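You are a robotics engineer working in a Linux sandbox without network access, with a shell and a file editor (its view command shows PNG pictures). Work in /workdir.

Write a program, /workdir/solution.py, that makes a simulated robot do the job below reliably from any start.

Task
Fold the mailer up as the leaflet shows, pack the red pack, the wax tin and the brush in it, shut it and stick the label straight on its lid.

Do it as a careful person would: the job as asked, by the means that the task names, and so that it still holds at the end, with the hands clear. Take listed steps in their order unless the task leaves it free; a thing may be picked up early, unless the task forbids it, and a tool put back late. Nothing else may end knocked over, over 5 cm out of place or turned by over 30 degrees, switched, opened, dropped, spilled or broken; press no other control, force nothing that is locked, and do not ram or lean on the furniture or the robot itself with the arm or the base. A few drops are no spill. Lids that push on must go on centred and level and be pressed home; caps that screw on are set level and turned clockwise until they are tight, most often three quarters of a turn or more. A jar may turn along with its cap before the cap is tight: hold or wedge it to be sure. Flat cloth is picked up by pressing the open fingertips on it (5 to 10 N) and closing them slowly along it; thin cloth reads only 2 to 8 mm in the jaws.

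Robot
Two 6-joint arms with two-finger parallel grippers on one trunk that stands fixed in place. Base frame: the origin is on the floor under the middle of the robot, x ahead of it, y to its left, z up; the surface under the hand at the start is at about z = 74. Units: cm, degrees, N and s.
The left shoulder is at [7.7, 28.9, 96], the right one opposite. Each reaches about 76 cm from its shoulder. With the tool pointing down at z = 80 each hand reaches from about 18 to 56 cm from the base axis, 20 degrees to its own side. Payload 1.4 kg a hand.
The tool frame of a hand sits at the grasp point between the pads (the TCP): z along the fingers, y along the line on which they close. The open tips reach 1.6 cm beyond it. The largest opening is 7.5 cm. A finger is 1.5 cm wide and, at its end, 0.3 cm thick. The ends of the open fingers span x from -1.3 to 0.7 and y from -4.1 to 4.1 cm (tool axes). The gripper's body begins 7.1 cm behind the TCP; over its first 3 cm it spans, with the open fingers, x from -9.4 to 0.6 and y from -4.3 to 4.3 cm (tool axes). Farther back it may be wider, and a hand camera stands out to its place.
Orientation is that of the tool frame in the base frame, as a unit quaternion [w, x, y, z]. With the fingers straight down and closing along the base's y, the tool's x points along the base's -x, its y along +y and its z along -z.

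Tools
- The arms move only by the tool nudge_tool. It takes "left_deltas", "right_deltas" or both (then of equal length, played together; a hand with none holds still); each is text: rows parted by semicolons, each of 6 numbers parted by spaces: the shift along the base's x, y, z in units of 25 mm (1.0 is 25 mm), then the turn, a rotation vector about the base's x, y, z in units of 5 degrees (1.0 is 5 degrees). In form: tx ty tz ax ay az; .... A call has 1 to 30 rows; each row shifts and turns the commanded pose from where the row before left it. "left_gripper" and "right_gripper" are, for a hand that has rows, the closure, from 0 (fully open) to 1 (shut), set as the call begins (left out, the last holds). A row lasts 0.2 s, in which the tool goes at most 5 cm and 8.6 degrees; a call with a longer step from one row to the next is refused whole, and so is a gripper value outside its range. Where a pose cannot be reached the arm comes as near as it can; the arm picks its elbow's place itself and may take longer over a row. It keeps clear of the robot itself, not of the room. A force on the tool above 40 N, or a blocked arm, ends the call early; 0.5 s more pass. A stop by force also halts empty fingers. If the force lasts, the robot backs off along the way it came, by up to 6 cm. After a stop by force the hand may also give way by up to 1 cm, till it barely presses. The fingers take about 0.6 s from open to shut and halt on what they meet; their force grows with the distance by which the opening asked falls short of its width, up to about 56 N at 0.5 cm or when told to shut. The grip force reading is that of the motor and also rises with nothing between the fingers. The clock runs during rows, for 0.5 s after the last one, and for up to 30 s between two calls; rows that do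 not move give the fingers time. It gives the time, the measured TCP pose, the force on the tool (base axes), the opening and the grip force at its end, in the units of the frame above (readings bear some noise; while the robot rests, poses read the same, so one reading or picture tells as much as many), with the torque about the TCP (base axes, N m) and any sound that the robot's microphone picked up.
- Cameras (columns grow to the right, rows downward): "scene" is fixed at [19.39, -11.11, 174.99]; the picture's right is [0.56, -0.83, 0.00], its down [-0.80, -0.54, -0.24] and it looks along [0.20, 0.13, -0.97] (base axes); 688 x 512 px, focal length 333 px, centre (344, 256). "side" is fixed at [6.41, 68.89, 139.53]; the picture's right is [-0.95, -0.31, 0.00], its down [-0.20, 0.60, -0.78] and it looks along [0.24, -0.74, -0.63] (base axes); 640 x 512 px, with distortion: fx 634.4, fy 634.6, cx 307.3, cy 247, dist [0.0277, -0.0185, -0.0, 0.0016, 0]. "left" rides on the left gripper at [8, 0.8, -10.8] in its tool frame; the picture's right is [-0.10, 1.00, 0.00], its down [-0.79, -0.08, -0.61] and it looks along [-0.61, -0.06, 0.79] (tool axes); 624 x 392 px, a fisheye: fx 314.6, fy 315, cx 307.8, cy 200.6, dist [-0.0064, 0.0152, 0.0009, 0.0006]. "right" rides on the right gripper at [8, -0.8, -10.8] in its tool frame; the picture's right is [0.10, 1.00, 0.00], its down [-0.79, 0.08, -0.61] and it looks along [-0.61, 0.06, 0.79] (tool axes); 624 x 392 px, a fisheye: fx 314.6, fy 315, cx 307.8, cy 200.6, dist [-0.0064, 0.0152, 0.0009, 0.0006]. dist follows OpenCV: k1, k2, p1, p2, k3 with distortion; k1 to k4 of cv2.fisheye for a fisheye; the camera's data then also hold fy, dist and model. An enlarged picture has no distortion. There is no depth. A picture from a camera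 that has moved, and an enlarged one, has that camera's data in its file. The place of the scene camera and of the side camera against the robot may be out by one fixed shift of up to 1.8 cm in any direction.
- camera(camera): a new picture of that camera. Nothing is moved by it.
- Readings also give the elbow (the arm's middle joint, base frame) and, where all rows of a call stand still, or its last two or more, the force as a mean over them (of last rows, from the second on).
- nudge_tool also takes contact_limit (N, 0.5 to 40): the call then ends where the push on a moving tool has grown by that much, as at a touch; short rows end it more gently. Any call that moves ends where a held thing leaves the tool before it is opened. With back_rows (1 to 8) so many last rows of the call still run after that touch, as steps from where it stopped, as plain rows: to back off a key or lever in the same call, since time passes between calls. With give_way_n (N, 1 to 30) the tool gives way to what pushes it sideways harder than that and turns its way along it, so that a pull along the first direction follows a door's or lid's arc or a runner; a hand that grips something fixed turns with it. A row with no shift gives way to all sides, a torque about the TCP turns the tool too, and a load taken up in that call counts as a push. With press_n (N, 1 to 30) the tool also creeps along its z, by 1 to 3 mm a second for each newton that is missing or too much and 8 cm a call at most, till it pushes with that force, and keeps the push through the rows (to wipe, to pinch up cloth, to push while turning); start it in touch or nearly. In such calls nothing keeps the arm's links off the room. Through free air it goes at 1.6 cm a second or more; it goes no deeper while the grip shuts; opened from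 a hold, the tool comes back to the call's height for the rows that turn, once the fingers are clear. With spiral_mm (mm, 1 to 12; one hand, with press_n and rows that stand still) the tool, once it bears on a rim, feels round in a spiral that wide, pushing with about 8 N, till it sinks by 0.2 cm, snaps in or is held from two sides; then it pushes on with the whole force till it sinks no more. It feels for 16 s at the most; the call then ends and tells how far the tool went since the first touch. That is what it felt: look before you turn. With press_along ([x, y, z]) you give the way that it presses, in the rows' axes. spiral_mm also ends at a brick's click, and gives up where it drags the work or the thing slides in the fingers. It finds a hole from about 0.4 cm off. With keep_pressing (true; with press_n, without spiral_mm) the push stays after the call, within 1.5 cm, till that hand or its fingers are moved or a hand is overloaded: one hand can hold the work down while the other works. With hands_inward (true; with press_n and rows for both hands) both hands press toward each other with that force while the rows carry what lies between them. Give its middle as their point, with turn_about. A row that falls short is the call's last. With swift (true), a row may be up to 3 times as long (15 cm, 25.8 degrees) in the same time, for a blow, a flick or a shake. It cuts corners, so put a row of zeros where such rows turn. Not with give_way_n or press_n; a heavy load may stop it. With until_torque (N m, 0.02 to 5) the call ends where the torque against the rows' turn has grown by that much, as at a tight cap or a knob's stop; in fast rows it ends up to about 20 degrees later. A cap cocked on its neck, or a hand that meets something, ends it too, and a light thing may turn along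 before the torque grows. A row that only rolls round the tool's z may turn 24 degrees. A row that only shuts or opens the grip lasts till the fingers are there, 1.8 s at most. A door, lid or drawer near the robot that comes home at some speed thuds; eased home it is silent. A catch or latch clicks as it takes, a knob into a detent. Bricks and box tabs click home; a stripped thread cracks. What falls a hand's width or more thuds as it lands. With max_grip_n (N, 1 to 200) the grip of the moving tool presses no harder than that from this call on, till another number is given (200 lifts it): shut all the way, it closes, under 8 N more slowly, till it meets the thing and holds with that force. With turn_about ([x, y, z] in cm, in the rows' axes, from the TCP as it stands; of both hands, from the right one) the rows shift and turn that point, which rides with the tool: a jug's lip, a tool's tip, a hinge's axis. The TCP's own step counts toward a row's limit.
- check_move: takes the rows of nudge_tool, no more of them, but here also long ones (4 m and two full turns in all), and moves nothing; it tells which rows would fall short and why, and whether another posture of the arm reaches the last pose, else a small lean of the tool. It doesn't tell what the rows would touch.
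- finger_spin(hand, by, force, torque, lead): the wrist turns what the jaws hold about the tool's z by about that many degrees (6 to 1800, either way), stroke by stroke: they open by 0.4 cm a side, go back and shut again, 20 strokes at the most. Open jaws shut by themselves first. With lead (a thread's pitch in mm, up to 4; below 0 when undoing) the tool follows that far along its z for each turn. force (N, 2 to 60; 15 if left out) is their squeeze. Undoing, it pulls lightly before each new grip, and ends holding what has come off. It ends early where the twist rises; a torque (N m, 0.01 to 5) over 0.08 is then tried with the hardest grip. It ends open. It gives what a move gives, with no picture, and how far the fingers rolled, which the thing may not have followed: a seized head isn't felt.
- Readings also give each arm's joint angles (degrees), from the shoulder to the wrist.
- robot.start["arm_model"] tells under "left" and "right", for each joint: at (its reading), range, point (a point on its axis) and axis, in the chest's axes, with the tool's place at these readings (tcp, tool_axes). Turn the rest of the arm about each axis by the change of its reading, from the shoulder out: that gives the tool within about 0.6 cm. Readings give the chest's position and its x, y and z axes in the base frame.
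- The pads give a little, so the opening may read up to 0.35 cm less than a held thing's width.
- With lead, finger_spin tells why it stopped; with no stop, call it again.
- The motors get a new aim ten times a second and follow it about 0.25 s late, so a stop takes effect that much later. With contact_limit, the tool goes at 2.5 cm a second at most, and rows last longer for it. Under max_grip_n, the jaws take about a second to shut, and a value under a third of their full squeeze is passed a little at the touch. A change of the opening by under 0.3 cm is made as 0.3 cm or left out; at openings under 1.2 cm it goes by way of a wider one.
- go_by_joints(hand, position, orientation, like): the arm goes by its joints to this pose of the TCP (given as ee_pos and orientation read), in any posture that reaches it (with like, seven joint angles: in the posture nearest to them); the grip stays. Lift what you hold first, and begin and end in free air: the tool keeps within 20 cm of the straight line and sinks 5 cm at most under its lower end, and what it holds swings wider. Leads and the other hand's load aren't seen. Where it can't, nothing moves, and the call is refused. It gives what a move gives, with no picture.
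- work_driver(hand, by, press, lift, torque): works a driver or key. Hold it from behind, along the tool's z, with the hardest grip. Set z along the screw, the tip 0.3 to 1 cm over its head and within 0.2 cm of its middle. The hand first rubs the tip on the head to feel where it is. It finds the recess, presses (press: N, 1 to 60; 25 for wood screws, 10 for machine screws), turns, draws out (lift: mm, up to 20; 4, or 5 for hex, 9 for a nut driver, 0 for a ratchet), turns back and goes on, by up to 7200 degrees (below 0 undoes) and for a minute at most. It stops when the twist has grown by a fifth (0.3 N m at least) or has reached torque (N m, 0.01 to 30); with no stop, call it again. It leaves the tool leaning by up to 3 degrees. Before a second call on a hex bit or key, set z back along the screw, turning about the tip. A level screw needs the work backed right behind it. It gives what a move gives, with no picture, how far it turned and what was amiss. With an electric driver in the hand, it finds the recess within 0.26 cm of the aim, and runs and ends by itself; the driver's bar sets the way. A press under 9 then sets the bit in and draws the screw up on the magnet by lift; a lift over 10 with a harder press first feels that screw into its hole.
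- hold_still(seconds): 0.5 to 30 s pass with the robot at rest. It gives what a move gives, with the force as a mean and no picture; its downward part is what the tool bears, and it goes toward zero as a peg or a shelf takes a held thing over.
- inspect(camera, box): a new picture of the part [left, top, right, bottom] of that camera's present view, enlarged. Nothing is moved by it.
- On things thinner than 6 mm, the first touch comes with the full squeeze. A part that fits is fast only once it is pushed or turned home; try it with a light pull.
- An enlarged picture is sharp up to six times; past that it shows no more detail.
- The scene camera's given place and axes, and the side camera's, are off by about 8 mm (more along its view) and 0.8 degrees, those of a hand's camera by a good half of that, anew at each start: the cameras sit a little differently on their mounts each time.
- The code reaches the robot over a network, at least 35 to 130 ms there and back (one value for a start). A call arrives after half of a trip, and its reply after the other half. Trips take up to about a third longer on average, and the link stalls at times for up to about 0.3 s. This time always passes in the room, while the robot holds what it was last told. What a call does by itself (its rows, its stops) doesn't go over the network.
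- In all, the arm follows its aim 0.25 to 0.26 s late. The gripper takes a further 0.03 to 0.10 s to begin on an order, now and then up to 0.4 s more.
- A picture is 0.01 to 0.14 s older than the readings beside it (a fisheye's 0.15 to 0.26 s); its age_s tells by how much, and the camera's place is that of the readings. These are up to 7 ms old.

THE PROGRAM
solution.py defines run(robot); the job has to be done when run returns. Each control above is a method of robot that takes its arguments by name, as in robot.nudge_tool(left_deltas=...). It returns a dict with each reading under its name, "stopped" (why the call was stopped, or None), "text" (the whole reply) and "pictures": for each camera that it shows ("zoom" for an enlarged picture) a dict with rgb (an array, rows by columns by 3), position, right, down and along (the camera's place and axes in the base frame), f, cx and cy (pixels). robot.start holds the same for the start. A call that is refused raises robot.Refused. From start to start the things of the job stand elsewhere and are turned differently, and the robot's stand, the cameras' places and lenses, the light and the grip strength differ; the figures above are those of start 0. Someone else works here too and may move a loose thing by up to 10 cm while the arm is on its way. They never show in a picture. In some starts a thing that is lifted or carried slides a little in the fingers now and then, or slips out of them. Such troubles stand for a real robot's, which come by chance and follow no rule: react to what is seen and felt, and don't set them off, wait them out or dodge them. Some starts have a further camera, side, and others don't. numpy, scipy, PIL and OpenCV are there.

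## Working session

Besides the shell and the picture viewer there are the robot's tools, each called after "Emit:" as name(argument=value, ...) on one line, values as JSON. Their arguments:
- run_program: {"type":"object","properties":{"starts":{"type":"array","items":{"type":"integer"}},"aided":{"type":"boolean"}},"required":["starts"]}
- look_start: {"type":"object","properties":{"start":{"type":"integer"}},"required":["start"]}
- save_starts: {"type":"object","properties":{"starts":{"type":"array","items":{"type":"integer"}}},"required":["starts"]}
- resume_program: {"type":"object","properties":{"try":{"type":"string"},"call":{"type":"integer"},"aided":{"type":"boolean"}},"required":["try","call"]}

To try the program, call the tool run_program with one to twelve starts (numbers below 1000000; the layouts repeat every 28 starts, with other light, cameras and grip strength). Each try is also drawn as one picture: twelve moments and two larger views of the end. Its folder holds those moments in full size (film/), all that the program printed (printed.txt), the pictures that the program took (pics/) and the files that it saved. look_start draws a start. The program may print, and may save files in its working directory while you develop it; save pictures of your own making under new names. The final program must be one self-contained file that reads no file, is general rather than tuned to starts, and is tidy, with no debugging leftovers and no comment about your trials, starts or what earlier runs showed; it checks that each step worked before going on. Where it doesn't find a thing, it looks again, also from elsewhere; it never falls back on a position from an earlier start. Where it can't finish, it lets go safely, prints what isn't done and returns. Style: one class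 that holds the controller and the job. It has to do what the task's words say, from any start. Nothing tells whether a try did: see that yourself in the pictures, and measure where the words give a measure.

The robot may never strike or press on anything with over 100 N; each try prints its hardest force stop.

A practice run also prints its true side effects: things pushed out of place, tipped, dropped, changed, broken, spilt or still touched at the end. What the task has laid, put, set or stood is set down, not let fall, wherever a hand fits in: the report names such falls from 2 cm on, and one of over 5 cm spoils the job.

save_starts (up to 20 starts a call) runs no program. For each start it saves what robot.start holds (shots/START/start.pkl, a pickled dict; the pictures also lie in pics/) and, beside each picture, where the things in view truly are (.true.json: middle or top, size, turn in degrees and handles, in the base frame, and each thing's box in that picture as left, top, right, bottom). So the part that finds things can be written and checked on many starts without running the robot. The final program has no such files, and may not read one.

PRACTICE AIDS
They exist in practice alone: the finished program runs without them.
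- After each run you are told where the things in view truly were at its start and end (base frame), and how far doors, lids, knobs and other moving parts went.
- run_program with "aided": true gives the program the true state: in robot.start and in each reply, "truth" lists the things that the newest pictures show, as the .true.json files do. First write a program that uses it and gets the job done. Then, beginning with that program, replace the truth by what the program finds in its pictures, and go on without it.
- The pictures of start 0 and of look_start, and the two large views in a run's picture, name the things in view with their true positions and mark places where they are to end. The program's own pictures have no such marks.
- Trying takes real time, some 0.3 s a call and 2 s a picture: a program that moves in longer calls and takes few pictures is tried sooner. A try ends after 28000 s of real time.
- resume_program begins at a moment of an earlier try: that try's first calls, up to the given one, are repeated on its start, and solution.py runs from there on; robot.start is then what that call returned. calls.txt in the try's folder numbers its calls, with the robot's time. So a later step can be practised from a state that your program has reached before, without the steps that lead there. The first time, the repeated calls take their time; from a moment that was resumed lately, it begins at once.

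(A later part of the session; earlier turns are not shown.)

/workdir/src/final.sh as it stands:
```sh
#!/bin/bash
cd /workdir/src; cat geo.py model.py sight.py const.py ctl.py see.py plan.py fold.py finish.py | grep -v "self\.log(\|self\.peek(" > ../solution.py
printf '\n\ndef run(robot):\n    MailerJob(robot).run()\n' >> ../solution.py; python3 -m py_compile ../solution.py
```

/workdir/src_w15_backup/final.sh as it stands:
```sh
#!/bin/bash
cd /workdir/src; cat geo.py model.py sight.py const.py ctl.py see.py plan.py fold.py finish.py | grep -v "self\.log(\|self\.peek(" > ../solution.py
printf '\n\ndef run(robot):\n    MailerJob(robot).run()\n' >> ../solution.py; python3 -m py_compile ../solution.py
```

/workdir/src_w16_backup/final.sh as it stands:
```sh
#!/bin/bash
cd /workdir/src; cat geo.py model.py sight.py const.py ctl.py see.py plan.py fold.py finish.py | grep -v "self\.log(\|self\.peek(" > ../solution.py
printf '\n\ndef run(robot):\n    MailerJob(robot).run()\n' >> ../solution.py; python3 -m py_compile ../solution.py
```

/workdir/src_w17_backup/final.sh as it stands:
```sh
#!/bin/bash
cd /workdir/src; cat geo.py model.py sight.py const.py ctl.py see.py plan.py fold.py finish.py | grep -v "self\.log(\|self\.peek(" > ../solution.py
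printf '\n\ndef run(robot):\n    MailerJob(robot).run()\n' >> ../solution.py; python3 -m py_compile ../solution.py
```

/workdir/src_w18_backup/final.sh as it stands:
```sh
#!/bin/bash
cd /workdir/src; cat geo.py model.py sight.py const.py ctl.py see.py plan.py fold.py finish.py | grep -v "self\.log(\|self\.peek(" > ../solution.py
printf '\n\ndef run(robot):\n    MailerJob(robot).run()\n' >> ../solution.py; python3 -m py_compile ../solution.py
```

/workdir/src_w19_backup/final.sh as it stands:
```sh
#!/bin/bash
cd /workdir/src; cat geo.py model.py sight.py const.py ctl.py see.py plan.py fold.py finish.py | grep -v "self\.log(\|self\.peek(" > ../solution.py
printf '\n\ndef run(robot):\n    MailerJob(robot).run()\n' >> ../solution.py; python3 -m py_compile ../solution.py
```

View /workdir/tmp/a.png

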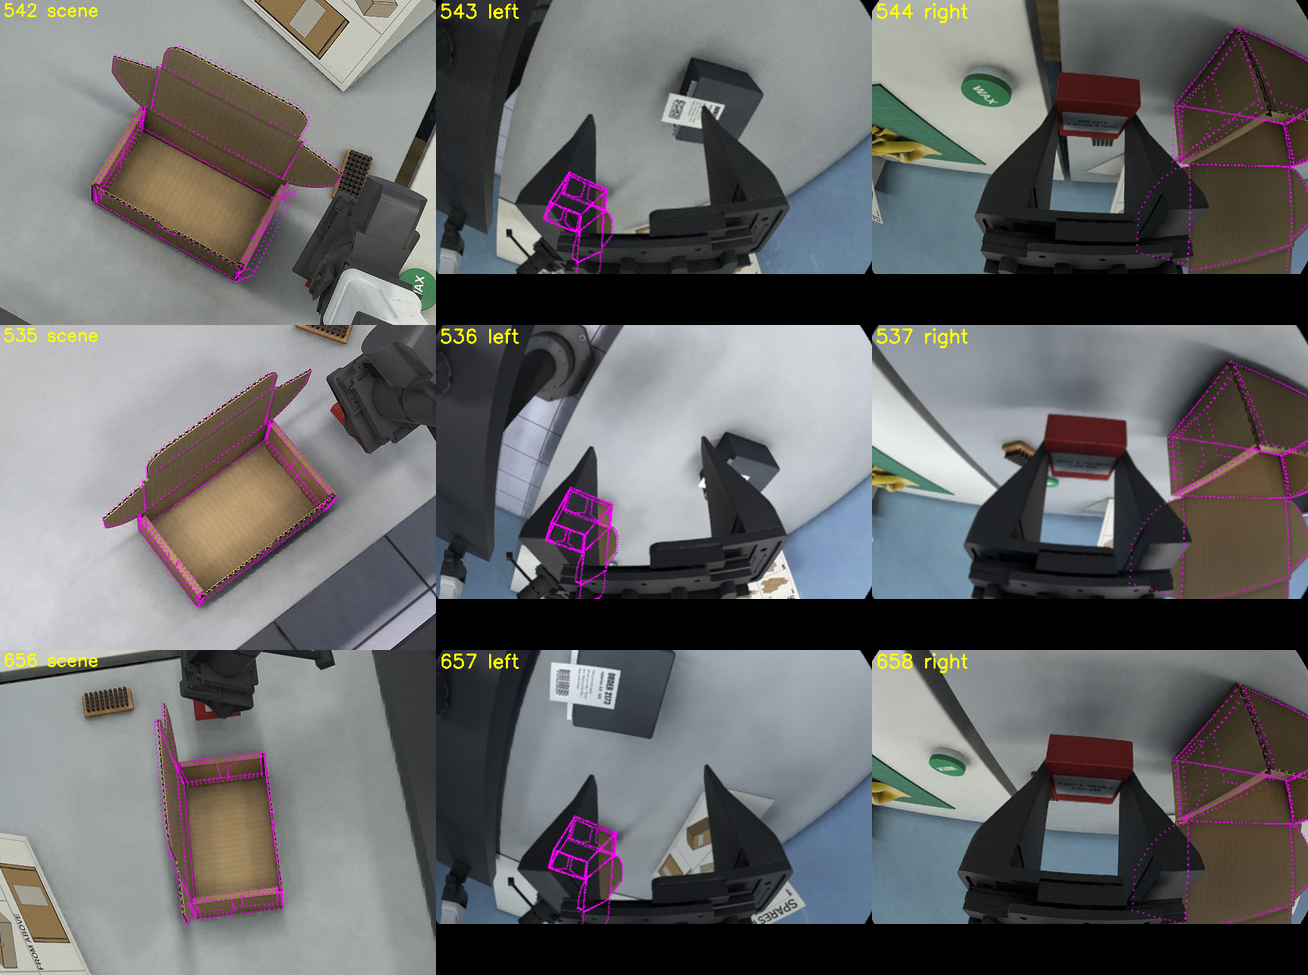

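```bash
cd /workdir/src && ./final.sh && cp ../solution.py ../final_v7.py && diff ../final_v6.py ../final_v7.py
```

```text
1035a1036,1042
>     def glance(self):
>         """With a load in the hand, see whether the mailer has been moved, and take its new place if so."""
>         box, folds = self.box, self.folds
>         fit = self.look()
>         moved = fit.share > 0.8 and fit.count > 80 and np.linalg.norm((fit.box - box)[:2, 3]) > 1.5
>         self.box, self.folds = fit.box if moved else box, folds
> 
1326a1334,1335
>                         self.glance()
>                         target = targets()[0]
1345c1354
<     def put_in(self, name, v, aside):
---
>     def sight_mailer(self):
1347a1357,1359
> 
>     def put_in(self, name, v, aside):
>         """Set an item down in the mailer, and see that the mailer then stands around that place."""
1349a1362,1364
>         self.sight_mailer()
>         if not self.packed(name):
>             raise Trouble("the %s is not in the mailer" % name)
1358a1374
>         self.retry(self.sight_mailer)
2058c2074
<         other, shift = self.other(arm), vec(0.4, 0, 0)
---
>         other, shift = self.other(arm), vec(0.4 if arm is self.left else 0.9, 0, 0)
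```

Emit:
run_program(starts=[287,290,291,292,293,295,296,297,299,342,343,345])

```text
start 287: the program ran to its end; ended at 1544 s after 900 calls; force stops 0; side effects: none; picture: runs/163_start287/film.png
truly, at the start (base frame, cm): mailer middle [27.3, 12.0, 74.1], turned -69.0 degrees; red pack middle [26.2, -17.8, 74.8], turned -140.0 degrees; mailer inside top [27.7, 12.1, 74.3], turned -69.0 degrees; wax tin middle [46.0, -5.3, 74.8], turned 56.0 degrees; brush middle [37.7, -17.4, 74.9], turned -37.0 degrees; label middle [43.2, 36.7, 81.5], turned -67.0 degrees; mailer back wall middle [35.5, 15.1, 74.1], turned to -0.0 degrees (shut 90.0, open 0.0); mailer lid middle [43.6, 18.2, 74.1], turned to -0.0 degrees (shut 90.0, open 0.0); mailer left lid wing middle [39.7, 28.5, 74.1], turned to 0.0 degrees (shut 90.0, open 0.0); mailer left back ear middle [31.1, 26.3, 74.1], turned to 0.0 degrees (shut 90.0, open 0.0); mailer tuck flap middle [51.3, 21.1, 74.1], turned to -0.0 degrees (shut 90.0, open 0.0); mailer left outer wall middle [22.6, 24.1, 74.1], turned to -0.0 degrees (shut 90.0, open 0.0); label feeder middle [46.9, 38.3, 77.7], turned -67.0 degrees; mailer right lid wing middle [47.6, 7.9, 74.1], turned to 0.0 degrees (shut 90.0, open 0.0); mailer left wall top middle [21.4, 27.4, 74.1], turned to 0.0 degrees (shut 90.0, open 0.0); mailer right back ear middle [39.7, 3.9, 74.1], turned to 0.0 degrees (shut 90.0, open 0.0)
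truly, at the end (base frame, cm): mailer middle [41.7, -5.3, 74.1], turned -89.0 degrees; red pack middle [41.8, -0.1, 75.1], turned -87.0 degrees; mailer inside top [42.1, -5.3, 74.3], turned -89.0 degrees; wax tin middle [42.2, -4.9, 75.1], turned 1.0 degrees; brush middle [42.1, -10.2, 75.2], turned -88.0 degrees; label middle [41.7, -5.1, 80.4], turned -88.0 degrees; label feeder middle [46.9, 38.3, 77.7], turned -67.0 degrees; mailer right wall top middle [41.9, -14.8, 80.5], turned to 83.3 degrees (shut 90.0, open 0.0); mailer right front ear middle [38.7, -14.8, 77.2], turned to 89.5 degrees (shut 90.0, open 0.0); mailer right outer wall middle [41.9, -15.1, 77.3], turned to 89.6 degrees (shut 90.0, open 0.0); mailer right inner wall middle [41.9, -14.4, 77.4], turned to 96.0 degrees (shut 90.0, open 0.0); mailer right lid wing middle [42.0, -13.4, 78.0], turned to 103.2 degrees (shut 90.0, open 0.0); mailer right back ear middle [45.0, -14.7, 77.1], turned to 89.5 degrees (shut 90.0, open 0.0); mailer lid middle [41.7, -5.3, 80.2], turned to 91.2 degrees (shut 90.0, open 0.0); mailer front wall middle [36.0, -5.4, 77.3], turned to 89.2 degrees (shut 90.0, open 0.0); mailer tuck flap middle [36.3, -5.4, 77.2], turned to 88.4 degrees (shut 90.0, open 0.0)
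truly, parts that move: mailer back wall turns from 90 (shut) to 0 (open) degrees: -0 at the start, -0.1 to 91.2 on the way, 91.2 at the end; mailer lid turns from 90 (shut) to 0 (open) degrees: -0 at the start, -0.8 to 91.4 on the way, 91.2 at the end; mailer left lid wing turns from 90 (shut) to 0 (open) degrees: 0 at the start, 0 to 172 on the way, 97.6 at the end; mailer left back ear turns from 90 (shut) to 0 (open) degrees: 0 at the start, 0 to 171.9 on the way, 89.5 at the end; mailer tuck flap turns from 90 (shut) to 0 (open) degrees: -0 at the start, -1.7 to 115.6 on the way, 88.4 at the end; mailer left outer wall turns from 90 (shut) to 0 (open) degrees: -0 at the start, -0 to 90.5 on the way, 89.6 at the end; mailer right lid wing turns from 90 (shut) to 0 (open) degrees: 0 at the start, 0 to 172 on the way, 103.2 at the end; mailer left wall top turns from 90 (shut) to 0 (open) degrees: 0 at the start, 0 to 98.3 on the way, 80.5 at the end

start 290: the program ran to its end; ended at 1467 s after 840 calls; force stops 0; side effects: none; picture: runs/163_start290/film.png
truly, at the start (base frame, cm): mailer middle [37.6, 3.1, 74.1], turned -97.0 degrees; red pack middle [46.6, -30.0, 74.8], turned 35.0 degrees; mailer inside top [38.0, 3.0, 74.3], turned -97.0 degrees; wax tin middle [57.7, -20.4, 74.8], turned 163.0 degrees; brush middle [27.5, -32.6, 74.9], turned 102.0 degrees; label middle [33.6, 40.3, 81.5], turned -107.0 degrees; mailer front wall middle [28.9, 4.1, 74.1], turned to 0.0 degrees (shut 90.0, open 0.0); mailer left front ear middle [30.4, 16.0, 74.1], turned to -0.0 degrees (shut 90.0, open 0.0); mailer left outer wall middle [39.1, 16.0, 74.1], turned to -0.0 degrees (shut 90.0, open 0.0); mailer left wall top middle [39.6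, 19.4, 74.1], turned to 0.0 degrees (shut 90.0, open 0.0); mailer back wall middle [46.3, 2.0, 74.1], turned to -0.0 degrees (shut 90.0, open 0.0); mailer left back ear middle [47.6, 13.9, 74.1], turned to 0.0 degrees (shut 90.0, open 0.0); mailer left inner wall middle [40.0, 22.8, 74.1], turned to 0.0 degrees (shut 90.0, open 0.0); mailer right front ear middle [27.5, -7.8, 74.1], turned to -0.0 degrees (shut 90.0, open 0.0); mailer right outer wall middle [36.0, -9.8, 74.1], turned to -0.0 degrees (shut 90.0, open 0.0); mailer right wall top middle [35.6, -13.3, 74.1], turned to 0.0 degrees (shut 90.0, open 0.0)
truly, at the end (base frame, cm): mailer middle [43.1, -6.0, 74.1], turned -102.0 degrees; red pack middle [44.4, -1.0, 75.1], turned 81.0 degrees; brush middle [42.2, -11.0, 75.2], turned 77.0 degrees; label middle [43.4, -6.1, 80.4], turned -101.0 degrees; label feeder middle [37.5, 39.1, 77.7], turned -107.0 degrees; mailer right wall top middle [41.2, -15.3, 80.5], turned to 88.7 degrees (shut 90.0, open 0.0); mailer right outer wall middle [41.1, -15.6, 77.3], turned to 89.6 degrees (shut 90.0, open 0.0); mailer right front ear middle [38.1, -14.6, 77.2], turned to 89.8 degrees (shut 90.0, open 0.0); mailer right inner wall middle [41.2, -14.9, 77.4], turned to 90.7 degrees (shut 90.0, open 0.0); mailer right lid wing middle [41.5, -14.0, 78.0], turned to 103.2 degrees (shut 90.0, open 0.0); mailer lid middle [43.1, -6.0, 80.2], turned to 91.3 degrees (shut 90.0, open 0.0); mailer front wall middle [37.5, -4.8, 77.3], turned to 89.3 degrees (shut 90.0, open 0.0); mailer tuck flap middle [37.8, -4.9, 77.2], turned to 88.3 degrees (shut 90.0, open 0.0); mailer back wall middle [48.6, -7.1, 77.3], turned to 91.1 degrees (shut 90.0, open 0.0); mailer left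 front ear middle [41.9, 4.0, 77.2], turned to 89.6 degrees (shut 90.0, open 0.0); mailer left wall top middle [45.1, 3.4, 80.4], turned to 91.8 degrees (shut 90.0, open 0.0)
truly, parts that move: mailer front wall turns from 90 (shut) to 0 (open) degrees: 0 at the start, 0 to 150.2 on the way, 89.3 at the end; mailer left front ear turns from 90 (shut) to 0 (open) degrees: -0 at the start, -41.2 to 172 on the way, 89.6 at the end; mailer left outer wall turns from 90 (shut) to 0 (open) degrees: -0 at the start, -0 to 90.5 on the way, 89.6 at the end; mailer left wall top turns from 90 (shut) to 0 (open) degrees: 0 at the start, -0.1 to 99.5 on the way, 91.8 at the end; mailer back wall turns from 90 (shut) to 0 (open) degrees: -0 at the start, -0 to 91.2 on the way, 91.1 at the end; mailer left back ear turns from 90 (shut) to 0 (open) degrees: 0 at the start, 0 to 171.4 on the way, 89.5 at the end; mailer left inner wall turns from 90 (shut) to 0 (open) degrees: 0 at the start, 0 to 100.5 on the way, 87.5 at the end; mailer right front ear turns from 90 (shut) to 0 (open) degrees: -0 at the start, -41.2 to 172 on the way, 89.8 at the end

start 291: the program ran to its end; ended at 1397 s after 825 calls; force stops 0; side effects: none; picture: runs/163_start291/film.png
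truly, at the start (base frame, cm): mailer middle [40.7, 4.3, 74.1], turned -89.0 degrees; red pack middle [36.5, -25.7, 74.8], turned -16.0 degrees; mailer inside top [41.1, 4.3, 74.3], turned -89.0 degrees; wax tin middle [55.3, -17.1, 74.8], turned 142.0 degrees; brush middle [45.2, -26.0, 74.9], turned 73.0 degrees; label middle [39.4, 39.2, 81.5], turned -87.0 degrees; mailer right inner wall middle [40.9, -15.6, 74.1], turned to 0.0 degrees (shut 90.0, open 0.0); mailer left front ear middle [31.9, 16.2, 74.1], turned to -0.0 degrees (shut 90.0, open 0.0); mailer front wall middle [31.9, 4.2, 74.1], turned to 0.0 degrees (shut 90.0, open 0.0); mailer right wall top middle [40.8, -12.2, 74.1], turned to 0.0 degrees (shut 90.0, open 0.0); mailer right outer wall middle [40.8, -8.7, 74.1], turned to -0.0 degrees (shut 90.0, open 0.0); mailer right front ear middle [32.1, -7.8, 74.1], turned to -0.0 degrees (shut 90.0, open 0.0); mailer left outer wall middle [40.5, 17.3, 74.1], turned to -0.0 degrees (shut 90.0, open 0.0); mailer left wall top middle [40.5, 20.8, 74.1], turned to 0.0 degrees (shut 90.0, open 0.0); mailer right back ear middle [49.5, -7.6, 74.1], turned to 0.0 degrees (shut 90.0, open 0.0); mailer left inner wall middle [40.5, 24.2, 74.1], turned to 0.0 degrees (shut 90.0, open 0.0)
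truly, at the end (base frame, cm): mailer middle [41.5, -5.1, 74.1], turned -91.0 degrees; red pack middle [40.9, 0.3, 75.1], turned -89.0 degrees; mailer inside top [41.9, -5.1, 74.3], turned -91.0 degrees; wax tin middle [41.3, -4.7, 75.1], turned 131.0 degrees; brush middle [40.5, -10.0, 75.2], turned 89.0 degrees; label middle [41.4, -5.2, 80.4], turned -91.0 degrees; label feeder middle [43.4, 39.3, 77.7], turned -87.0 degrees; mailer right wall top middle [41.3, -14.6, 80.5], turned to 81.4 degrees (shut 90.0, open 0.0); mailer right front ear middle [38.1, -14.5, 77.2], turned to 89.5 degrees (shut 90.0, open 0.0); mailer right outer wall middle [41.3, -14.9, 77.3], turned to 89.6 degrees (shut 90.0, open 0.0); mailer right inner wall middle [41.3, -14.2, 77.5], turned to 97.8 degrees (shut 90.0, open 0.0); mailer right lid wing middle [41.4, -13.2, 78.0], turned to 103.3 degrees (shut 90.0, open 0.0); mailer right back ear middle [44.4, -14.6, 77.1], turned to 89.5 degrees (shut 90.0, open 0.0); mailer lid middle [41.5, -5.1, 80.2], turned to 91.2 degrees (shut 90.0, open 0.0); mailer front wall middle [35.8, -5.0, 77.3], turned to 89.2 degrees (shut 90.0, open 0.0); mailer tuck flap middle [36.1, -5.0, 77.2], turned to 88.4 degrees (shut 90.0, open 0.0)
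truly, parts that move: mailer right inner wall turns from 90 (shut) to 0 (open) degrees: 0 at the start, 0 to 110.1 on the way, 97.8 at the end; mailer left front ear turns from 90 (shut) to 0 (open) degrees: -0 at the start, -17.2 to 172 on the way, 89.5 at the end; mailer front wall turns from 90 (shut) to 0 (open) degrees: 0 at the start, 0 to 142.7 on the way, 89.2 at the end; mailer right wall top turns from 90 (shut) to 0 (open) degrees: 0 at the start, 0 to 93.6 on the way, 81.4 at the end; mailer right outer wall turns from 90 (shut) to 0 (open) degrees: -0 at the start, -0 to 90.4 on the way, 89.6 at the end; mailer right front ear turns from 90 (shut) to 0 (open) degrees: -0 at the start, -17.2 to 172 on the way, 89.5 at the end; mailer left outer wall turns from 90 (shut) to 0 (open) degrees: -0 at the start, -0 to 90.4 on the way, 89.6 at the end; mailer left wall top turns from 90 (shut) to 0 (open) degrees: 0 at the start, 0 to 99.6 on the way, 80.4 at the end

start 292: the program ran to its end; ended at 1387 s after 780 calls; force stops 0; side effects: none; picture: runs/163_start292/film.png
truly, at the start (base frame, cm): mailer middle [35.5, -0.6, 74.1], turned -96.0 degrees; red pack middle [53.3, -36.0, 74.8], turned 87.0 degrees; mailer inside top [35.8, -0.6, 74.3], turned -96.0 degrees; wax tin middle [35.0, -30.6, 74.8], turned 83.0 degrees; brush middle [65.3, -17.8, 74.9], turned 82.0 degrees; label middle [54.4, 34.5, 81.5], turned -73.0 degrees; mailer right inner wall middle [33.2, -20.4, 74.1], turned to 0.0 degrees (shut 90.0, open 0.0); mailer right wall top middle [33.6, -17.0, 74.1], turned to 0.0 degrees (shut 90.0, open 0.0); mailer left front ear middle [28.2, 12.3, 74.1], turned to -0.0 degrees (shut 90.0, open 0.0); mailer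 front wall middle [26.7, 0.4, 74.1], turned to -0.0 degrees (shut 90.0, open 0.0); mailer right outer wall middle [34.0, -13.5, 74.1], turned to -0.0 degrees (shut 90.0, open 0.0); mailer left outer wall middle [36.9, 12.4, 74.1], turned to -0.0 degrees (shut 90.0, open 0.0); mailer right back ear middle [42.7, -13.5, 74.1], turned to 0.0 degrees (shut 90.0, open 0.0); mailer right front ear middle [25.5, -11.5, 74.1], turned to -0.0 degrees (shut 90.0, open 0.0); mailer left wall top middle [37.3, 15.8, 74.1], turned to 0.0 degrees (shut 90.0, open 0.0); mailer left inner wall middle [37.7, 19.2, 74.1], turned to 0.0 degrees (shut 90.0, open 0.0)
truly, at the end (base frame, cm): mailer middle [41.8, -5.3, 74.1], turned -87.0 degrees; red pack middle [41.9, -0.1, 75.1], turned 90.0 degrees; wax tin middle [41.8, -4.8, 75.1], turned 167.0 degrees; brush middle [42.2, -10.2, 75.2], turned 93.0 degrees; label middle [41.9, -5.5, 80.5], turned -86.0 degrees; mailer right wall top middle [42.3, -14.8, 80.5], turned to 85.6 degrees (shut 90.0, open 0.0); label feeder middle [58.2, 35.7, 77.7], turned -73.0 degrees; mailer right front ear middle [39.2, -15.0, 77.2], turned to 89.5 degrees (shut 90.0, open 0.0); mailer right outer wall middle [42.4, -15.2, 77.3], turned to 89.6 degrees (shut 90.0, open 0.0); mailer right inner wall middle [42.3, -14.4, 77.4], turned to 93.7 degrees (shut 90.0, open 0.0); mailer right lid wing middle [42.4, -13.5, 78.0], turned to 103.3 degrees (shut 90.0, open 0.0); mailer right back ear middle [45.4, -14.6, 77.1], turned to 89.5 degrees (shut 90.0, open 0.0); mailer lid middle [41.9, -5.3, 80.2], turned to 91.2 degrees (shut 90.0, open 0.0); mailer front wall middle [36.2, -5.6, 77.3], turned to 89.2 degrees (shut 90.0, open 0.0); mailer tuck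 flap middle [36.5, -5.6, 77.2], turned to 88.4 degrees (shut 90.0, open 0.0); mailer left wall top middle [41.3, 4.2, 80.5], turned to 80.2 degrees (shut 90.0, open 0.0)
truly, parts that move: mailer right inner wall turns from 90 (shut) to 0 (open) degrees: 0 at the start, 0 to 96.8 on the way, 93.7 at the end; mailer right wall top turns from 90 (shut) to 0 (open) degrees: 0 at the start, 0 to 99.3 on the way, 85.6 at the end; mailer left front ear turns from 90 (shut) to 0 (open) degrees: -0 at the start, -30.6 to 172 on the way, 89.5 at the end; mailer front wall turns from 90 (shut) to 0 (open) degrees: -0 at the start, -0 to 147.7 on the way, 89.2 at the end; mailer right outer wall turns from 90 (shut) to 0 (open) degrees: -0 at the start, -0 to 90.5 on the way, 89.6 at the end; mailer left outer wall turns from 90 (shut) to 0 (open) degrees: -0 at the start, -0 to 90.4 on the way, 89.6 at the end; mailer right back ear turns from 90 (shut) to 0 (open) degrees: 0 at the start, 0 to 169.7 on the way, 89.5 at the end; mailer right front ear turns from 90 (shut) to 0 (open) degrees: -0 at the start, -30.6 to 172 on the way, 89.5 at the end

start 293: the program ran to its end; ended at 1325 s after 763 calls; force stops 0; side effects: none; picture: runs/163_start293/film.png
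truly, at the start (base frame, cm): mailer middle [38.2, 1.7, 74.1], turned -63.0 degrees; red pack middle [37.6, -28.2, 74.8], turned 65.0 degrees; mailer inside top [38.6, 1.8, 74.3], turned -63.0 degrees; wax tin middle [50.3, -29.4, 74.8], turned -32.0 degrees; brush middle [62.6, -26.1, 74.9], turned 84.0 degrees; label middle [56.5, 32.0, 81.5], turned -54.0 degrees; mailer left outer wall middle [32.3, 13.2, 74.1], turned to -0.0 degrees (shut 90.0, open 0.0); mailer left front ear middle [25.1, 8.4, 74.1], turned to -0.0 degrees (shut 90.0, open 0.0); mailer left wall top middle [30.7, 16.3, 74.1], turned to 0.0 degrees (shut 90.0, open 0.0); mailer front wall middle [30.4, -2.3, 74.1], turned to 0.0 degrees (shut 90.0, open 0.0); mailer left back ear middle [40.5, 16.3, 74.1], turned to 0.0 degrees (shut 90.0, open 0.0); mailer left inner wall middle [29.2, 19.4, 74.1], turned to 0.0 degrees (shut 90.0, open 0.0); mailer back wall middle [46.1, 5.7, 74.1], turned to -0.0 degrees (shut 90.0, open 0.0); mailer left lid wing middle [48.8, 19.4, 74.1], turned to 0.0 degrees (shut 90.0, open 0.0); mailer right front ear middle [36.0, -13.0, 74.1], turned to -0.0 degrees (shut 90.0, open 0.0); mailer right outer wall middle [44.2, -9.9, 74.1], turned to -0.0 degrees (shut 90.0, open 0.0)
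truly, at the end (base frame, cm): mailer middle [39.7, -7.6, 74.1], turned -86.0 degrees; red pack middle [39.5, -2.1, 75.1], turned 99.0 degrees; mailer inside top [40.1, -7.5, 74.3], turned -86.0 degrees; wax tin middle [40.2, -6.9, 75.1], turned -19.0 degrees; brush middle [40.2, -12.4, 75.2], turned 93.0 degrees; label middle [39.8, -7.4, 80.4], turned -86.0 degrees; mailer right wall top middle [40.3, -17.1, 80.5], turned to 81.4 degrees (shut 90.0, open 0.0); mailer right front ear middle [37.2, -17.3, 77.2], turned to 89.5 degrees (shut 90.0, open 0.0); mailer right outer wall middle [40.4, -17.4, 77.3], turned to 89.6 degrees (shut 90.0, open 0.0); mailer right inner wall middle [40.3, -16.7, 77.5], turned to 97.9 degrees (shut 90.0, open 0.0); mailer right lid wing middle [40.3, -15.7, 78.0], turned to 103.2 degrees (shut 90.0, open 0.0); mailer right back ear middle [43.4, -16.8, 77.1], turned to 89.5 degrees (shut 90.0, open 0.0); label feeder middle [59.7, 34.4, 77.7], turned -54.0 degrees; mailer lid middle [39.7, -7.6, 80.2], turned to 91.2 degrees (shut 90.0, open 0.0); mailer front wall middle [34.0, -8.0, 77.3], turned to 89.2 degrees (shut 90.0, open 0.0); mailer tuck flap middle [34.3, -7.9, 77.2], turned to 88.4 degrees (shut 90.0, open 0.0)
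truly, parts that move: mailer left outer wall turns from 90 (shut) to 0 (open) degrees: -0 at the start, -0 to 90.5 on the way, 89.6 at the end; mailer left front ear turns from 90 (shut) to 0 (open) degrees: -0 at the start, -43.2 to 172 on the way, 89.5 at the end; mailer left wall top turns from 90 (shut) to 0 (open) degrees: 0 at the start, 0 to 99.1 on the way, 81 at the end; mailer front wall turns from 90 (shut) to 0 (open) degrees: 0 at the start, 0 to 150.7 on the way, 89.2 at the end; mailer left back ear turns from 90 (shut) to 0 (open) degrees: 0 at the start, 0 to 169.6 on the way, 89.5 at the end; mailer left inner wall turns from 90 (shut) to 0 (open) degrees: 0 at the start, 0 to 99.7 on the way, 98.3 at the end; mailer back wall turns from 90 (shut) to 0 (open) degrees: -0 at the start, -0 to 91.2 on the way, 91.2 at the end; mailer left lid wing turns from 90 (shut) to 0 (open) degrees: 0 at the start, 0 to 172 on the way, 97.5 at the end

start 295: the program ran to its end; ended at 1396 s after 820 calls; force stops 0; side effects: none; picture: runs/163_start295/film.png
truly, at the start (base frame, cm): mailer middle [33.9, -0.5, 74.1], turned -86.0 degrees; red pack middle [43.0, -28.2, 74.8], turned 28.0 degrees; mailer inside top [34.3, -0.4, 74.3], turned -86.0 degrees; wax tin middle [50.8, -22.3, 74.8], turned -81.0 degrees; brush middle [60.4, -20.0, 74.9], turned 155.0 degrees; label middle [42.4, 31.6, 81.5], turned -95.0 degrees; mailer left front ear middle [24.5, 10.9, 74.1], turned to -0.0 degrees (shut 90.0, open 0.0); mailer front wall middle [25.1, -1.0, 74.1], turned to 0.0 degrees (shut 90.0, open 0.0); mailer left outer wall middle [33.0, 12.5, 74.1], turned to -0.0 degrees (shut 90.0, open 0.0); mailer left wall top middle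 [32.8, 16.0, 74.1], turned to 0.0 degrees (shut 90.0, open 0.0); mailer left inner wall middle [32.6, 19.4, 74.1], turned to 0.0 degrees (shut 90.0, open 0.0); mailer left back ear middle [41.7, 12.1, 74.1], turned to 0.0 degrees (shut 90.0, open 0.0); mailer back wall middle [42.7, 0.1, 74.1], turned to -0.0 degrees (shut 90.0, open 0.0); mailer right front ear middle [26.0, -13.0, 74.1], turned to -0.0 degrees (shut 90.0, open 0.0); mailer right outer wall middle [34.7, -13.4, 74.1], turned to -0.0 degrees (shut 90.0, open 0.0); mailer right wall top middle [35.0, -16.9, 74.1], turned to 0.0 degrees (shut 90.0, open 0.0)
truly, at the end (base frame, cm): mailer middle [40.7, -5.8, 74.1], turned -92.0 degrees; red pack middle [40.9, -0.5, 75.1], turned 91.0 degrees; mailer inside top [41.1, -5.9, 74.3], turned -92.0 degrees; wax tin middle [41.2, -5.4, 75.1], turned -96.0 degrees; brush middle [40.8, -10.6, 75.2], turned 88.0 degrees; label middle [40.6, -6.0, 80.4], turned -92.0 degrees; label feeder middle [46.4, 31.2, 77.7], turned -95.0 degrees; mailer right wall top middle [40.4, -15.4, 80.5], turned to 83.9 degrees (shut 90.0, open 0.0); mailer right front ear middle [37.2, -15.3, 77.2], turned to 89.5 degrees (shut 90.0, open 0.0); mailer right outer wall middle [40.4, -15.7, 77.3], turned to 89.6 degrees (shut 90.0, open 0.0); mailer right inner wall middle [40.4, -15.0, 77.4], turned to 95.4 degrees (shut 90.0, open 0.0); mailer right lid wing middle [40.6, -14.0, 78.0], turned to 103.3 degrees (shut 90.0, open 0.0); mailer right back ear middle [43.5, -15.4, 77.1], turned to 89.5 degrees (shut 90.0, open 0.0); mailer lid middle [40.7, -5.8, 80.2], turned to 91.2 degrees (shut 90.0, open 0.0); mailer front wall middle [35.0, -5.7, 77.3], turned to 89.2 degrees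 (shut 90.0, open 0.0); mailer tuck flap middle [35.3, -5.7, 77.2], turned to 88.4 degrees (shut 90.0, open 0.0)
truly, parts that move: mailer left front ear turns from 90 (shut) to 0 (open) degrees: -0 at the start, -21.7 to 172 on the way, 89.5 at the end; mailer front wall turns from 90 (shut) to 0 (open) degrees: 0 at the start, 0 to 144.3 on the way, 89.2 at the end; mailer left outer wall turns from 90 (shut) to 0 (open) degrees: -0 at the start, -0 to 90.4 on the way, 89.6 at the end; mailer left wall top turns from 90 (shut) to 0 (open) degrees: 0 at the start, 0 to 98.6 on the way, 80.6 at the end; mailer left inner wall turns from 90 (shut) to 0 (open) degrees: 0 at the start, 0 to 107.4 on the way, 98.7 at the end; mailer left back ear turns from 90 (shut) to 0 (open) degrees: 0 at the start, 0 to 169.4 on the way, 89.5 at the end; mailer back wall turns from 90 (shut) to 0 (open) degrees: -0 at the start, -0 to 91.2 on the way, 91.2 at the end; mailer right front ear turns from 90 (shut) to 0 (open) degrees: -0 at the start, -21.7 to 172 on the way, 89.5 at the end

start 296: the program ran to its end; ended at 397 s after 211 calls; force stops 0; side effects: none; picture: runs/163_start296/film.png
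truly, at the start (base frame, cm): mailer middle [37.0, -2.8, 74.1], turned -85.0 degrees; red pack middle [53.8, -33.6, 74.8], turned -20.0 degrees; mailer inside top [37.4, -2.7, 74.3], turned -85.0 degrees; wax tin middle [41.9, -31.0, 74.8], turned -118.0 degrees; brush middle [43.6, -39.8, 74.9], turned 23.0 degrees; label middle [43.7, 33.6, 81.5], turned -69.0 degrees; mailer left front ear middle [27.3, 8.4, 74.1], turned to -0.0 degrees (shut 90.0, open 0.0); mailer right inner wall middle [38.7, -22.6, 74.1], turned to 0.0 degrees (shut 90.0, open 0.0); mailer right wall top middle [38.4, -19.2, 74.1], turned to 0.0 degrees (shut 90.0, open 0.0); mailer front wall middle [28.2, -3.6, 74.1], turned to 0.0 degrees (shut 90.0, open 0.0); mailer left outer wall middle [35.8, 10.2, 74.1], turned to -0.0 degrees (shut 90.0, open 0.0); mailer right outer wall middle [38.1, -15.7, 74.1], turned to -0.0 degrees (shut 90.0, open 0.0); mailer left wall top middle [35.5, 13.6, 74.1], turned to 0.0 degrees (shut 90.0, open 0.0); mailer right front ear middle [29.4, -15.5, 74.1], turned to -0.0 degrees (shut 90.0, open 0.0); mailer left inner wall middle [35.2, 17.1, 74.1], turned to 0.0 degrees (shut 90.0, open 0.0); mailer right back ear middle [46.7, -14.0, 74.1], turned to 0.0 degrees (shut 90.0, open 0.0)
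truly, at the end (base frame, cm): mailer middle [37.0, -2.8, 74.1], turned -85.0 degrees; red pack middle [53.8, -33.6, 74.8], turned -20.0 degrees; mailer inside top [37.4, -2.7, 74.3], turned -85.0 degrees; wax tin middle [41.9, -31.0, 74.8], turned -118.0 degrees; brush middle [43.6, -39.8, 74.9], turned 23.0 degrees; label middle [43.7, 33.6, 81.5], turned -69.0 degrees; label feeder middle [47.5, 35.0, 77.7], turned -69.0 degrees; mailer right inner wall middle [38.7, -22.6, 74.1], turned to 0.0 degrees (shut 90.0, open 0.0); mailer right wall top middle [38.4, -19.2, 74.1], turned to 0.0 degrees (shut 90.0, open 0.0); mailer left inner wall middle [35.2, 17.1, 74.1], turned to 0.0 degrees (shut 90.0, open 0.0); mailer right front ear middle [29.4, -15.5, 74.1], turned to -0.0 degrees (shut 90.0, open 0.0); mailer right outer wall middle [38.1, -15.7, 74.1], turned to -0.0 degrees (shut 90.0, open 0.0); mailer left wall top middle [35.5, 13.6, 74.1], turned to 0.0 degrees (shut 90.0, open 0.0); mailer right back ear middle [46.7, -14.0, 74.1], turned to 0.0 degrees (shut 90.0, open 0.0); mailer left outer wall middle [35.8, 10.2, 74.1], turned to -0.0 degrees (shut 90.0, open 0.0); mailer left front ear middle [27.3, 8.4, 74.1], turned to -0.0 degrees (shut 90.0, open 0.0)
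truly, parts that move: mailer left front ear turns from 90 (shut) to 0 (open) degrees: -0 at the start, -0 to -0 on the way, -0 at the end; mailer right inner wall turns from 90 (shut) to 0 (open) degrees: 0 at the start, 0 to 0 on the way, 0 at the end; mailer right wall top turns from 90 (shut) to 0 (open) degrees: 0 at the start, 0 to 0 on the way, 0 at the end; mailer front wall turns from 90 (shut) to 0 (open) degrees: 0 at the start, 0 to 0 on the way, 0 at the end; mailer left outer wall turns from 90 (shut) to 0 (open) degrees: -0 at the start, -0 to -0 on the way, -0 at the end; mailer right outer wall turns from 90 (shut) to 0 (open) degrees: -0 at the start, -0 to -0 on the way, -0 at the end; mailer left wall top turns from 90 (shut) to 0 (open) degrees: 0 at the start, 0 to 0 on the way, 0 at the end; mailer right front ear turns from 90 (shut) to 0 (open) degrees: -0 at the start, -0 to -0 on the way, -0 at the end
Stopped: the views of the mailer do not agree. Not done: measuring the blank, finding the things, folding the mailer, packing it, shutting it, labelling it.

start 297: the program ran to its end; ended at 1487 s after 847 calls; force stops 1, the hardest at 44 N; side effects: none; picture: runs/163_start297/film.png
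truly, at the start (base frame, cm): mailer middle [32.8, 17.3, 74.1], turned -73.0 degrees; red pack middle [42.9, -16.6, 74.8], turned 66.0 degrees; mailer inside top [33.2, 17.4, 74.3], turned -73.0 degrees; wax tin middle [50.8, -2.6, 74.8], turned -151.0 degrees; brush middle [51.4, -17.9, 74.9], turned 176.0 degrees; label middle [46.1, 45.8, 81.5], turned -92.0 degrees; mailer left outer wall middle [29.1, 29.7, 74.1], turned to -0.0 degrees (shut 90.0, open 0.0); mailer left back ear middle [37.6, 31.3, 74.1], turned to 0.0 degrees (shut 90.0, open 0.0); mailer left wall top middle [28.1, 33.1, 74.1], turned to 0.0 degrees (shut 90.0, open 0.0); mailer left front ear middle [21.1, 26.3, 74.1], turned to -0.0 degrees (shut 90.0, open 0.0); mailer back wall middle [41.3, 19.9, 74.1], turned to -0.0 degrees (shut 90.0, open 0.0); mailer front wall middle [24.4, 14.8, 74.1], turned to 0.0 degrees (shut 90.0, open 0.0); mailer left inner wall middle [27.1, 36.4, 74.1], turned to 0.0 degrees (shut 90.0, open 0.0); mailer left lid wing middle [46.4, 32.9, 74.1], turned to 0.0 degrees (shut 90.0, open 0.0); mailer lid middle [49.5, 22.4, 74.1], turned to -0.0 degrees (shut 90.0, open 0.0); mailer right outer wall middle [36.6, 4.9, 74.1], turned to -0.0 degrees (shut 90.0, open 0.0)
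truly, at the end (base frame, cm): mailer middle [41.9, -6.5, 74.1], turned -88.0 degrees; red pack middle [42.3, -1.1, 75.1], turned 91.0 degrees; mailer inside top [42.3, -6.5, 74.3], turned -88.0 degrees; wax tin middle [42.3, -5.9, 75.1], turned -176.0 degrees; brush middle [42.0, -11.3, 75.2], turned 91.0 degrees; label middle [41.6, -6.3, 80.4], turned -86.0 degrees; label feeder middle [50.1, 45.7, 77.7], turned -92.0 degrees; mailer right wall top middle [42.3, -16.0, 80.5], turned to 88.8 degrees (shut 90.0, open 0.0); mailer right front ear middle [39.1, -16.1, 77.2], turned to 89.5 degrees (shut 90.0, open 0.0); mailer right outer wall middle [42.3, -16.3, 77.3], turned to 89.6 degrees (shut 90.0, open 0.0); mailer right inner wall middle [42.3, -15.6, 77.4], turned to 90.6 degrees (shut 90.0, open 0.0); mailer right lid wing middle [42.4, -14.6, 78.0], turned to 103.3 degrees (shut 90.0, open 0.0); mailer right back ear middle [45.4, -15.9, 77.1], turned to 89.5 degrees (shut 90.0, open 0.0); mailer lid middle [42.0, -6.5, 80.2], turned to 91.2 degrees (shut 90.0, open 0.0); mailer front wall middle [36.2, -6.7, 77.3], turned to 89.2 degrees (shut 90.0, open 0.0); mailer tuck flap middle [36.5, -6.7, 77.2], turned to 88.4 degrees (shut 90.0, open 0.0)
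truly, parts that move: mailer left outer wall turns from 90 (shut) to 0 (open) degrees: -0 at the start, -0 to 90.5 on the way, 89.6 at the end; mailer left back ear turns from 90 (shut) to 0 (open) degrees: 0 at the start, 0 to 169.4 on the way, 89.5 at the end; mailer left wall top turns from 90 (shut) to 0 (open) degrees: 0 at the start, 0 to 99.5 on the way, 79.8 at the end; mailer left front ear turns from 90 (shut) to 0 (open) degrees: -0 at the start, -27.9 to 172 on the way, 89.5 at the end; mailer back wall turns from 90 (shut) to 0 (open) degrees: -0 at the start, -0.1 to 91.2 on the way, 91.2 at the end; mailer front wall turns from 90 (shut) to 0 (open) degrees: 0 at the start, 0 to 147.2 on the way, 89.2 at the end; mailer left inner wall turns from 90 (shut) to 0 (open) degrees: 0 at the start, 0 to 110.9 on the way, 99.5 at the end; mailer left lid wing turns from 90 (shut) to 0 (open) degrees: 0 at the start, 0 to 172 on the way, 97.8 at the end

start 299: the program ran to its end; ended at 1710 s after 988 calls; force stops 0; side effects: none; picture: runs/163_start299/film.png
truly, at the start (base frame, cm): mailer middle [30.0, 9.5, 74.1], turned -110.0 degrees; red pack middle [18.6, -20.8, 74.8], turned -38.0 degrees; mailer inside top [30.4, 9.4, 74.3], turned -110.0 degrees; wax tin middle [48.4, -14.6, 74.8], turned -97.0 degrees; brush middle [33.6, -24.1, 74.9], turned -30.0 degrees; label middle [26.1, 44.2, 81.5], turned -85.0 degrees; mailer left outer wall middle [34.5, 21.8, 74.1], turned to -0.0 degrees (shut 90.0, open 0.0); mailer left wall top middle [35.7, 25.0, 74.1], turned to 0.0 degrees (shut 90.0, open 0.0); mailer left back ear middle [42.3, 17.8, 74.1], turned to 0.0 degrees (shut 90.0, open 0.0); mailer left inner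 wall middle [36.9, 28.2, 74.1], turned to 0.0 degrees (shut 90.0, open 0.0); mailer left front ear middle [26.0, 23.8, 74.1], turned to -0.0 degrees (shut 90.0, open 0.0); mailer right back ear middle [34.1, -4.7, 74.1], turned to 0.0 degrees (shut 90.0, open 0.0); mailer back wall middle [38.3, 6.5, 74.1], turned to -0.0 degrees (shut 90.0, open 0.0); mailer right wall top middle [24.4, -6.0, 74.1], turned to 0.0 degrees (shut 90.0, open 0.0); mailer right inner wall middle [23.2, -9.2, 74.1], turned to 0.0 degrees (shut 90.0, open 0.0); mailer right outer wall middle [25.6, -2.7, 74.1], turned to -0.0 degrees (shut 90.0, open 0.0)
truly, at the end (base frame, cm): mailer middle [44.4, -6.4, 74.1], turned -113.0 degrees; red pack middle [47.1, -1.9, 75.1], turned -111.0 degrees; mailer inside top [44.8, -6.6, 74.3], turned -113.0 degrees; wax tin middle [45.4, -6.6, 75.1], turned -139.0 degrees; brush middle [43.1, -11.4, 75.2], turned -113.0 degrees; label middle [44.5, -6.9, 80.4], turned -111.0 degrees; label feeder middle [30.1, 44.6, 77.7], turned -85.0 degrees; mailer right wall top middle [40.7, -15.2, 80.5], turned to 85.6 degrees (shut 90.0, open 0.0); mailer right outer wall middle [40.6, -15.5, 77.3], turned to 89.6 degrees (shut 90.0, open 0.0); mailer right back ear middle [43.6, -16.4, 77.1], turned to 89.5 degrees (shut 90.0, open 0.0); mailer right inner wall middle [40.9, -14.9, 77.4], turned to 93.7 degrees (shut 90.0, open 0.0); mailer right front ear middle [37.8, -14.0, 77.2], turned to 89.7 degrees (shut 90.0, open 0.0); mailer right lid wing middle [41.3, -14.0, 78.0], turned to 103.2 degrees (shut 90.0, open 0.0); mailer lid middle [44.4, -6.4, 80.2], turned to 91.2 degrees (shut 90.0, open 0.0); mailer back wall middle [49.5, -8.6, 77.3], turned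 to 91.2 degrees (shut 90.0, open 0.0); mailer tuck flap middle [39.4, -4.4, 77.2], turned to 88.4 degrees (shut 90.0, open 0.0)
truly, parts that move: mailer left outer wall turns from 90 (shut) to 0 (open) degrees: -0 at the start, -0 to 90.5 on the way, 89.6 at the end; mailer left wall top turns from 90 (shut) to 0 (open) degrees: 0 at the start, 0 to 99.5 on the way, 91.9 at the end; mailer left back ear turns from 90 (shut) to 0 (open) degrees: 0 at the start, 0 to 172 on the way, 89.5 at the end; mailer left inner wall turns from 90 (shut) to 0 (open) degrees: 0 at the start, 0 to 100.4 on the way, 87.4 at the end; mailer left front ear turns from 90 (shut) to 0 (open) degrees: -0 at the start, -32.5 to 172 on the way, 89.5 at the end; mailer right back ear turns from 90 (shut) to 0 (open) degrees: 0 at the start, -0.1 to 169.3 on the way, 89.5 at the end; mailer back wall turns from 90 (shut) to 0 (open) degrees: -0 at the start, -0 to 91.2 on the way, 91.2 at the end; mailer right wall top turns from 90 (shut) to 0 (open) degrees: 0 at the start, 0 to 99.6 on the way, 85.6 at the end

start 342: the program ran to its end; ended at 1413 s after 814 calls; force stops 0; side effects: none; picture: runs/163_start342/film.png
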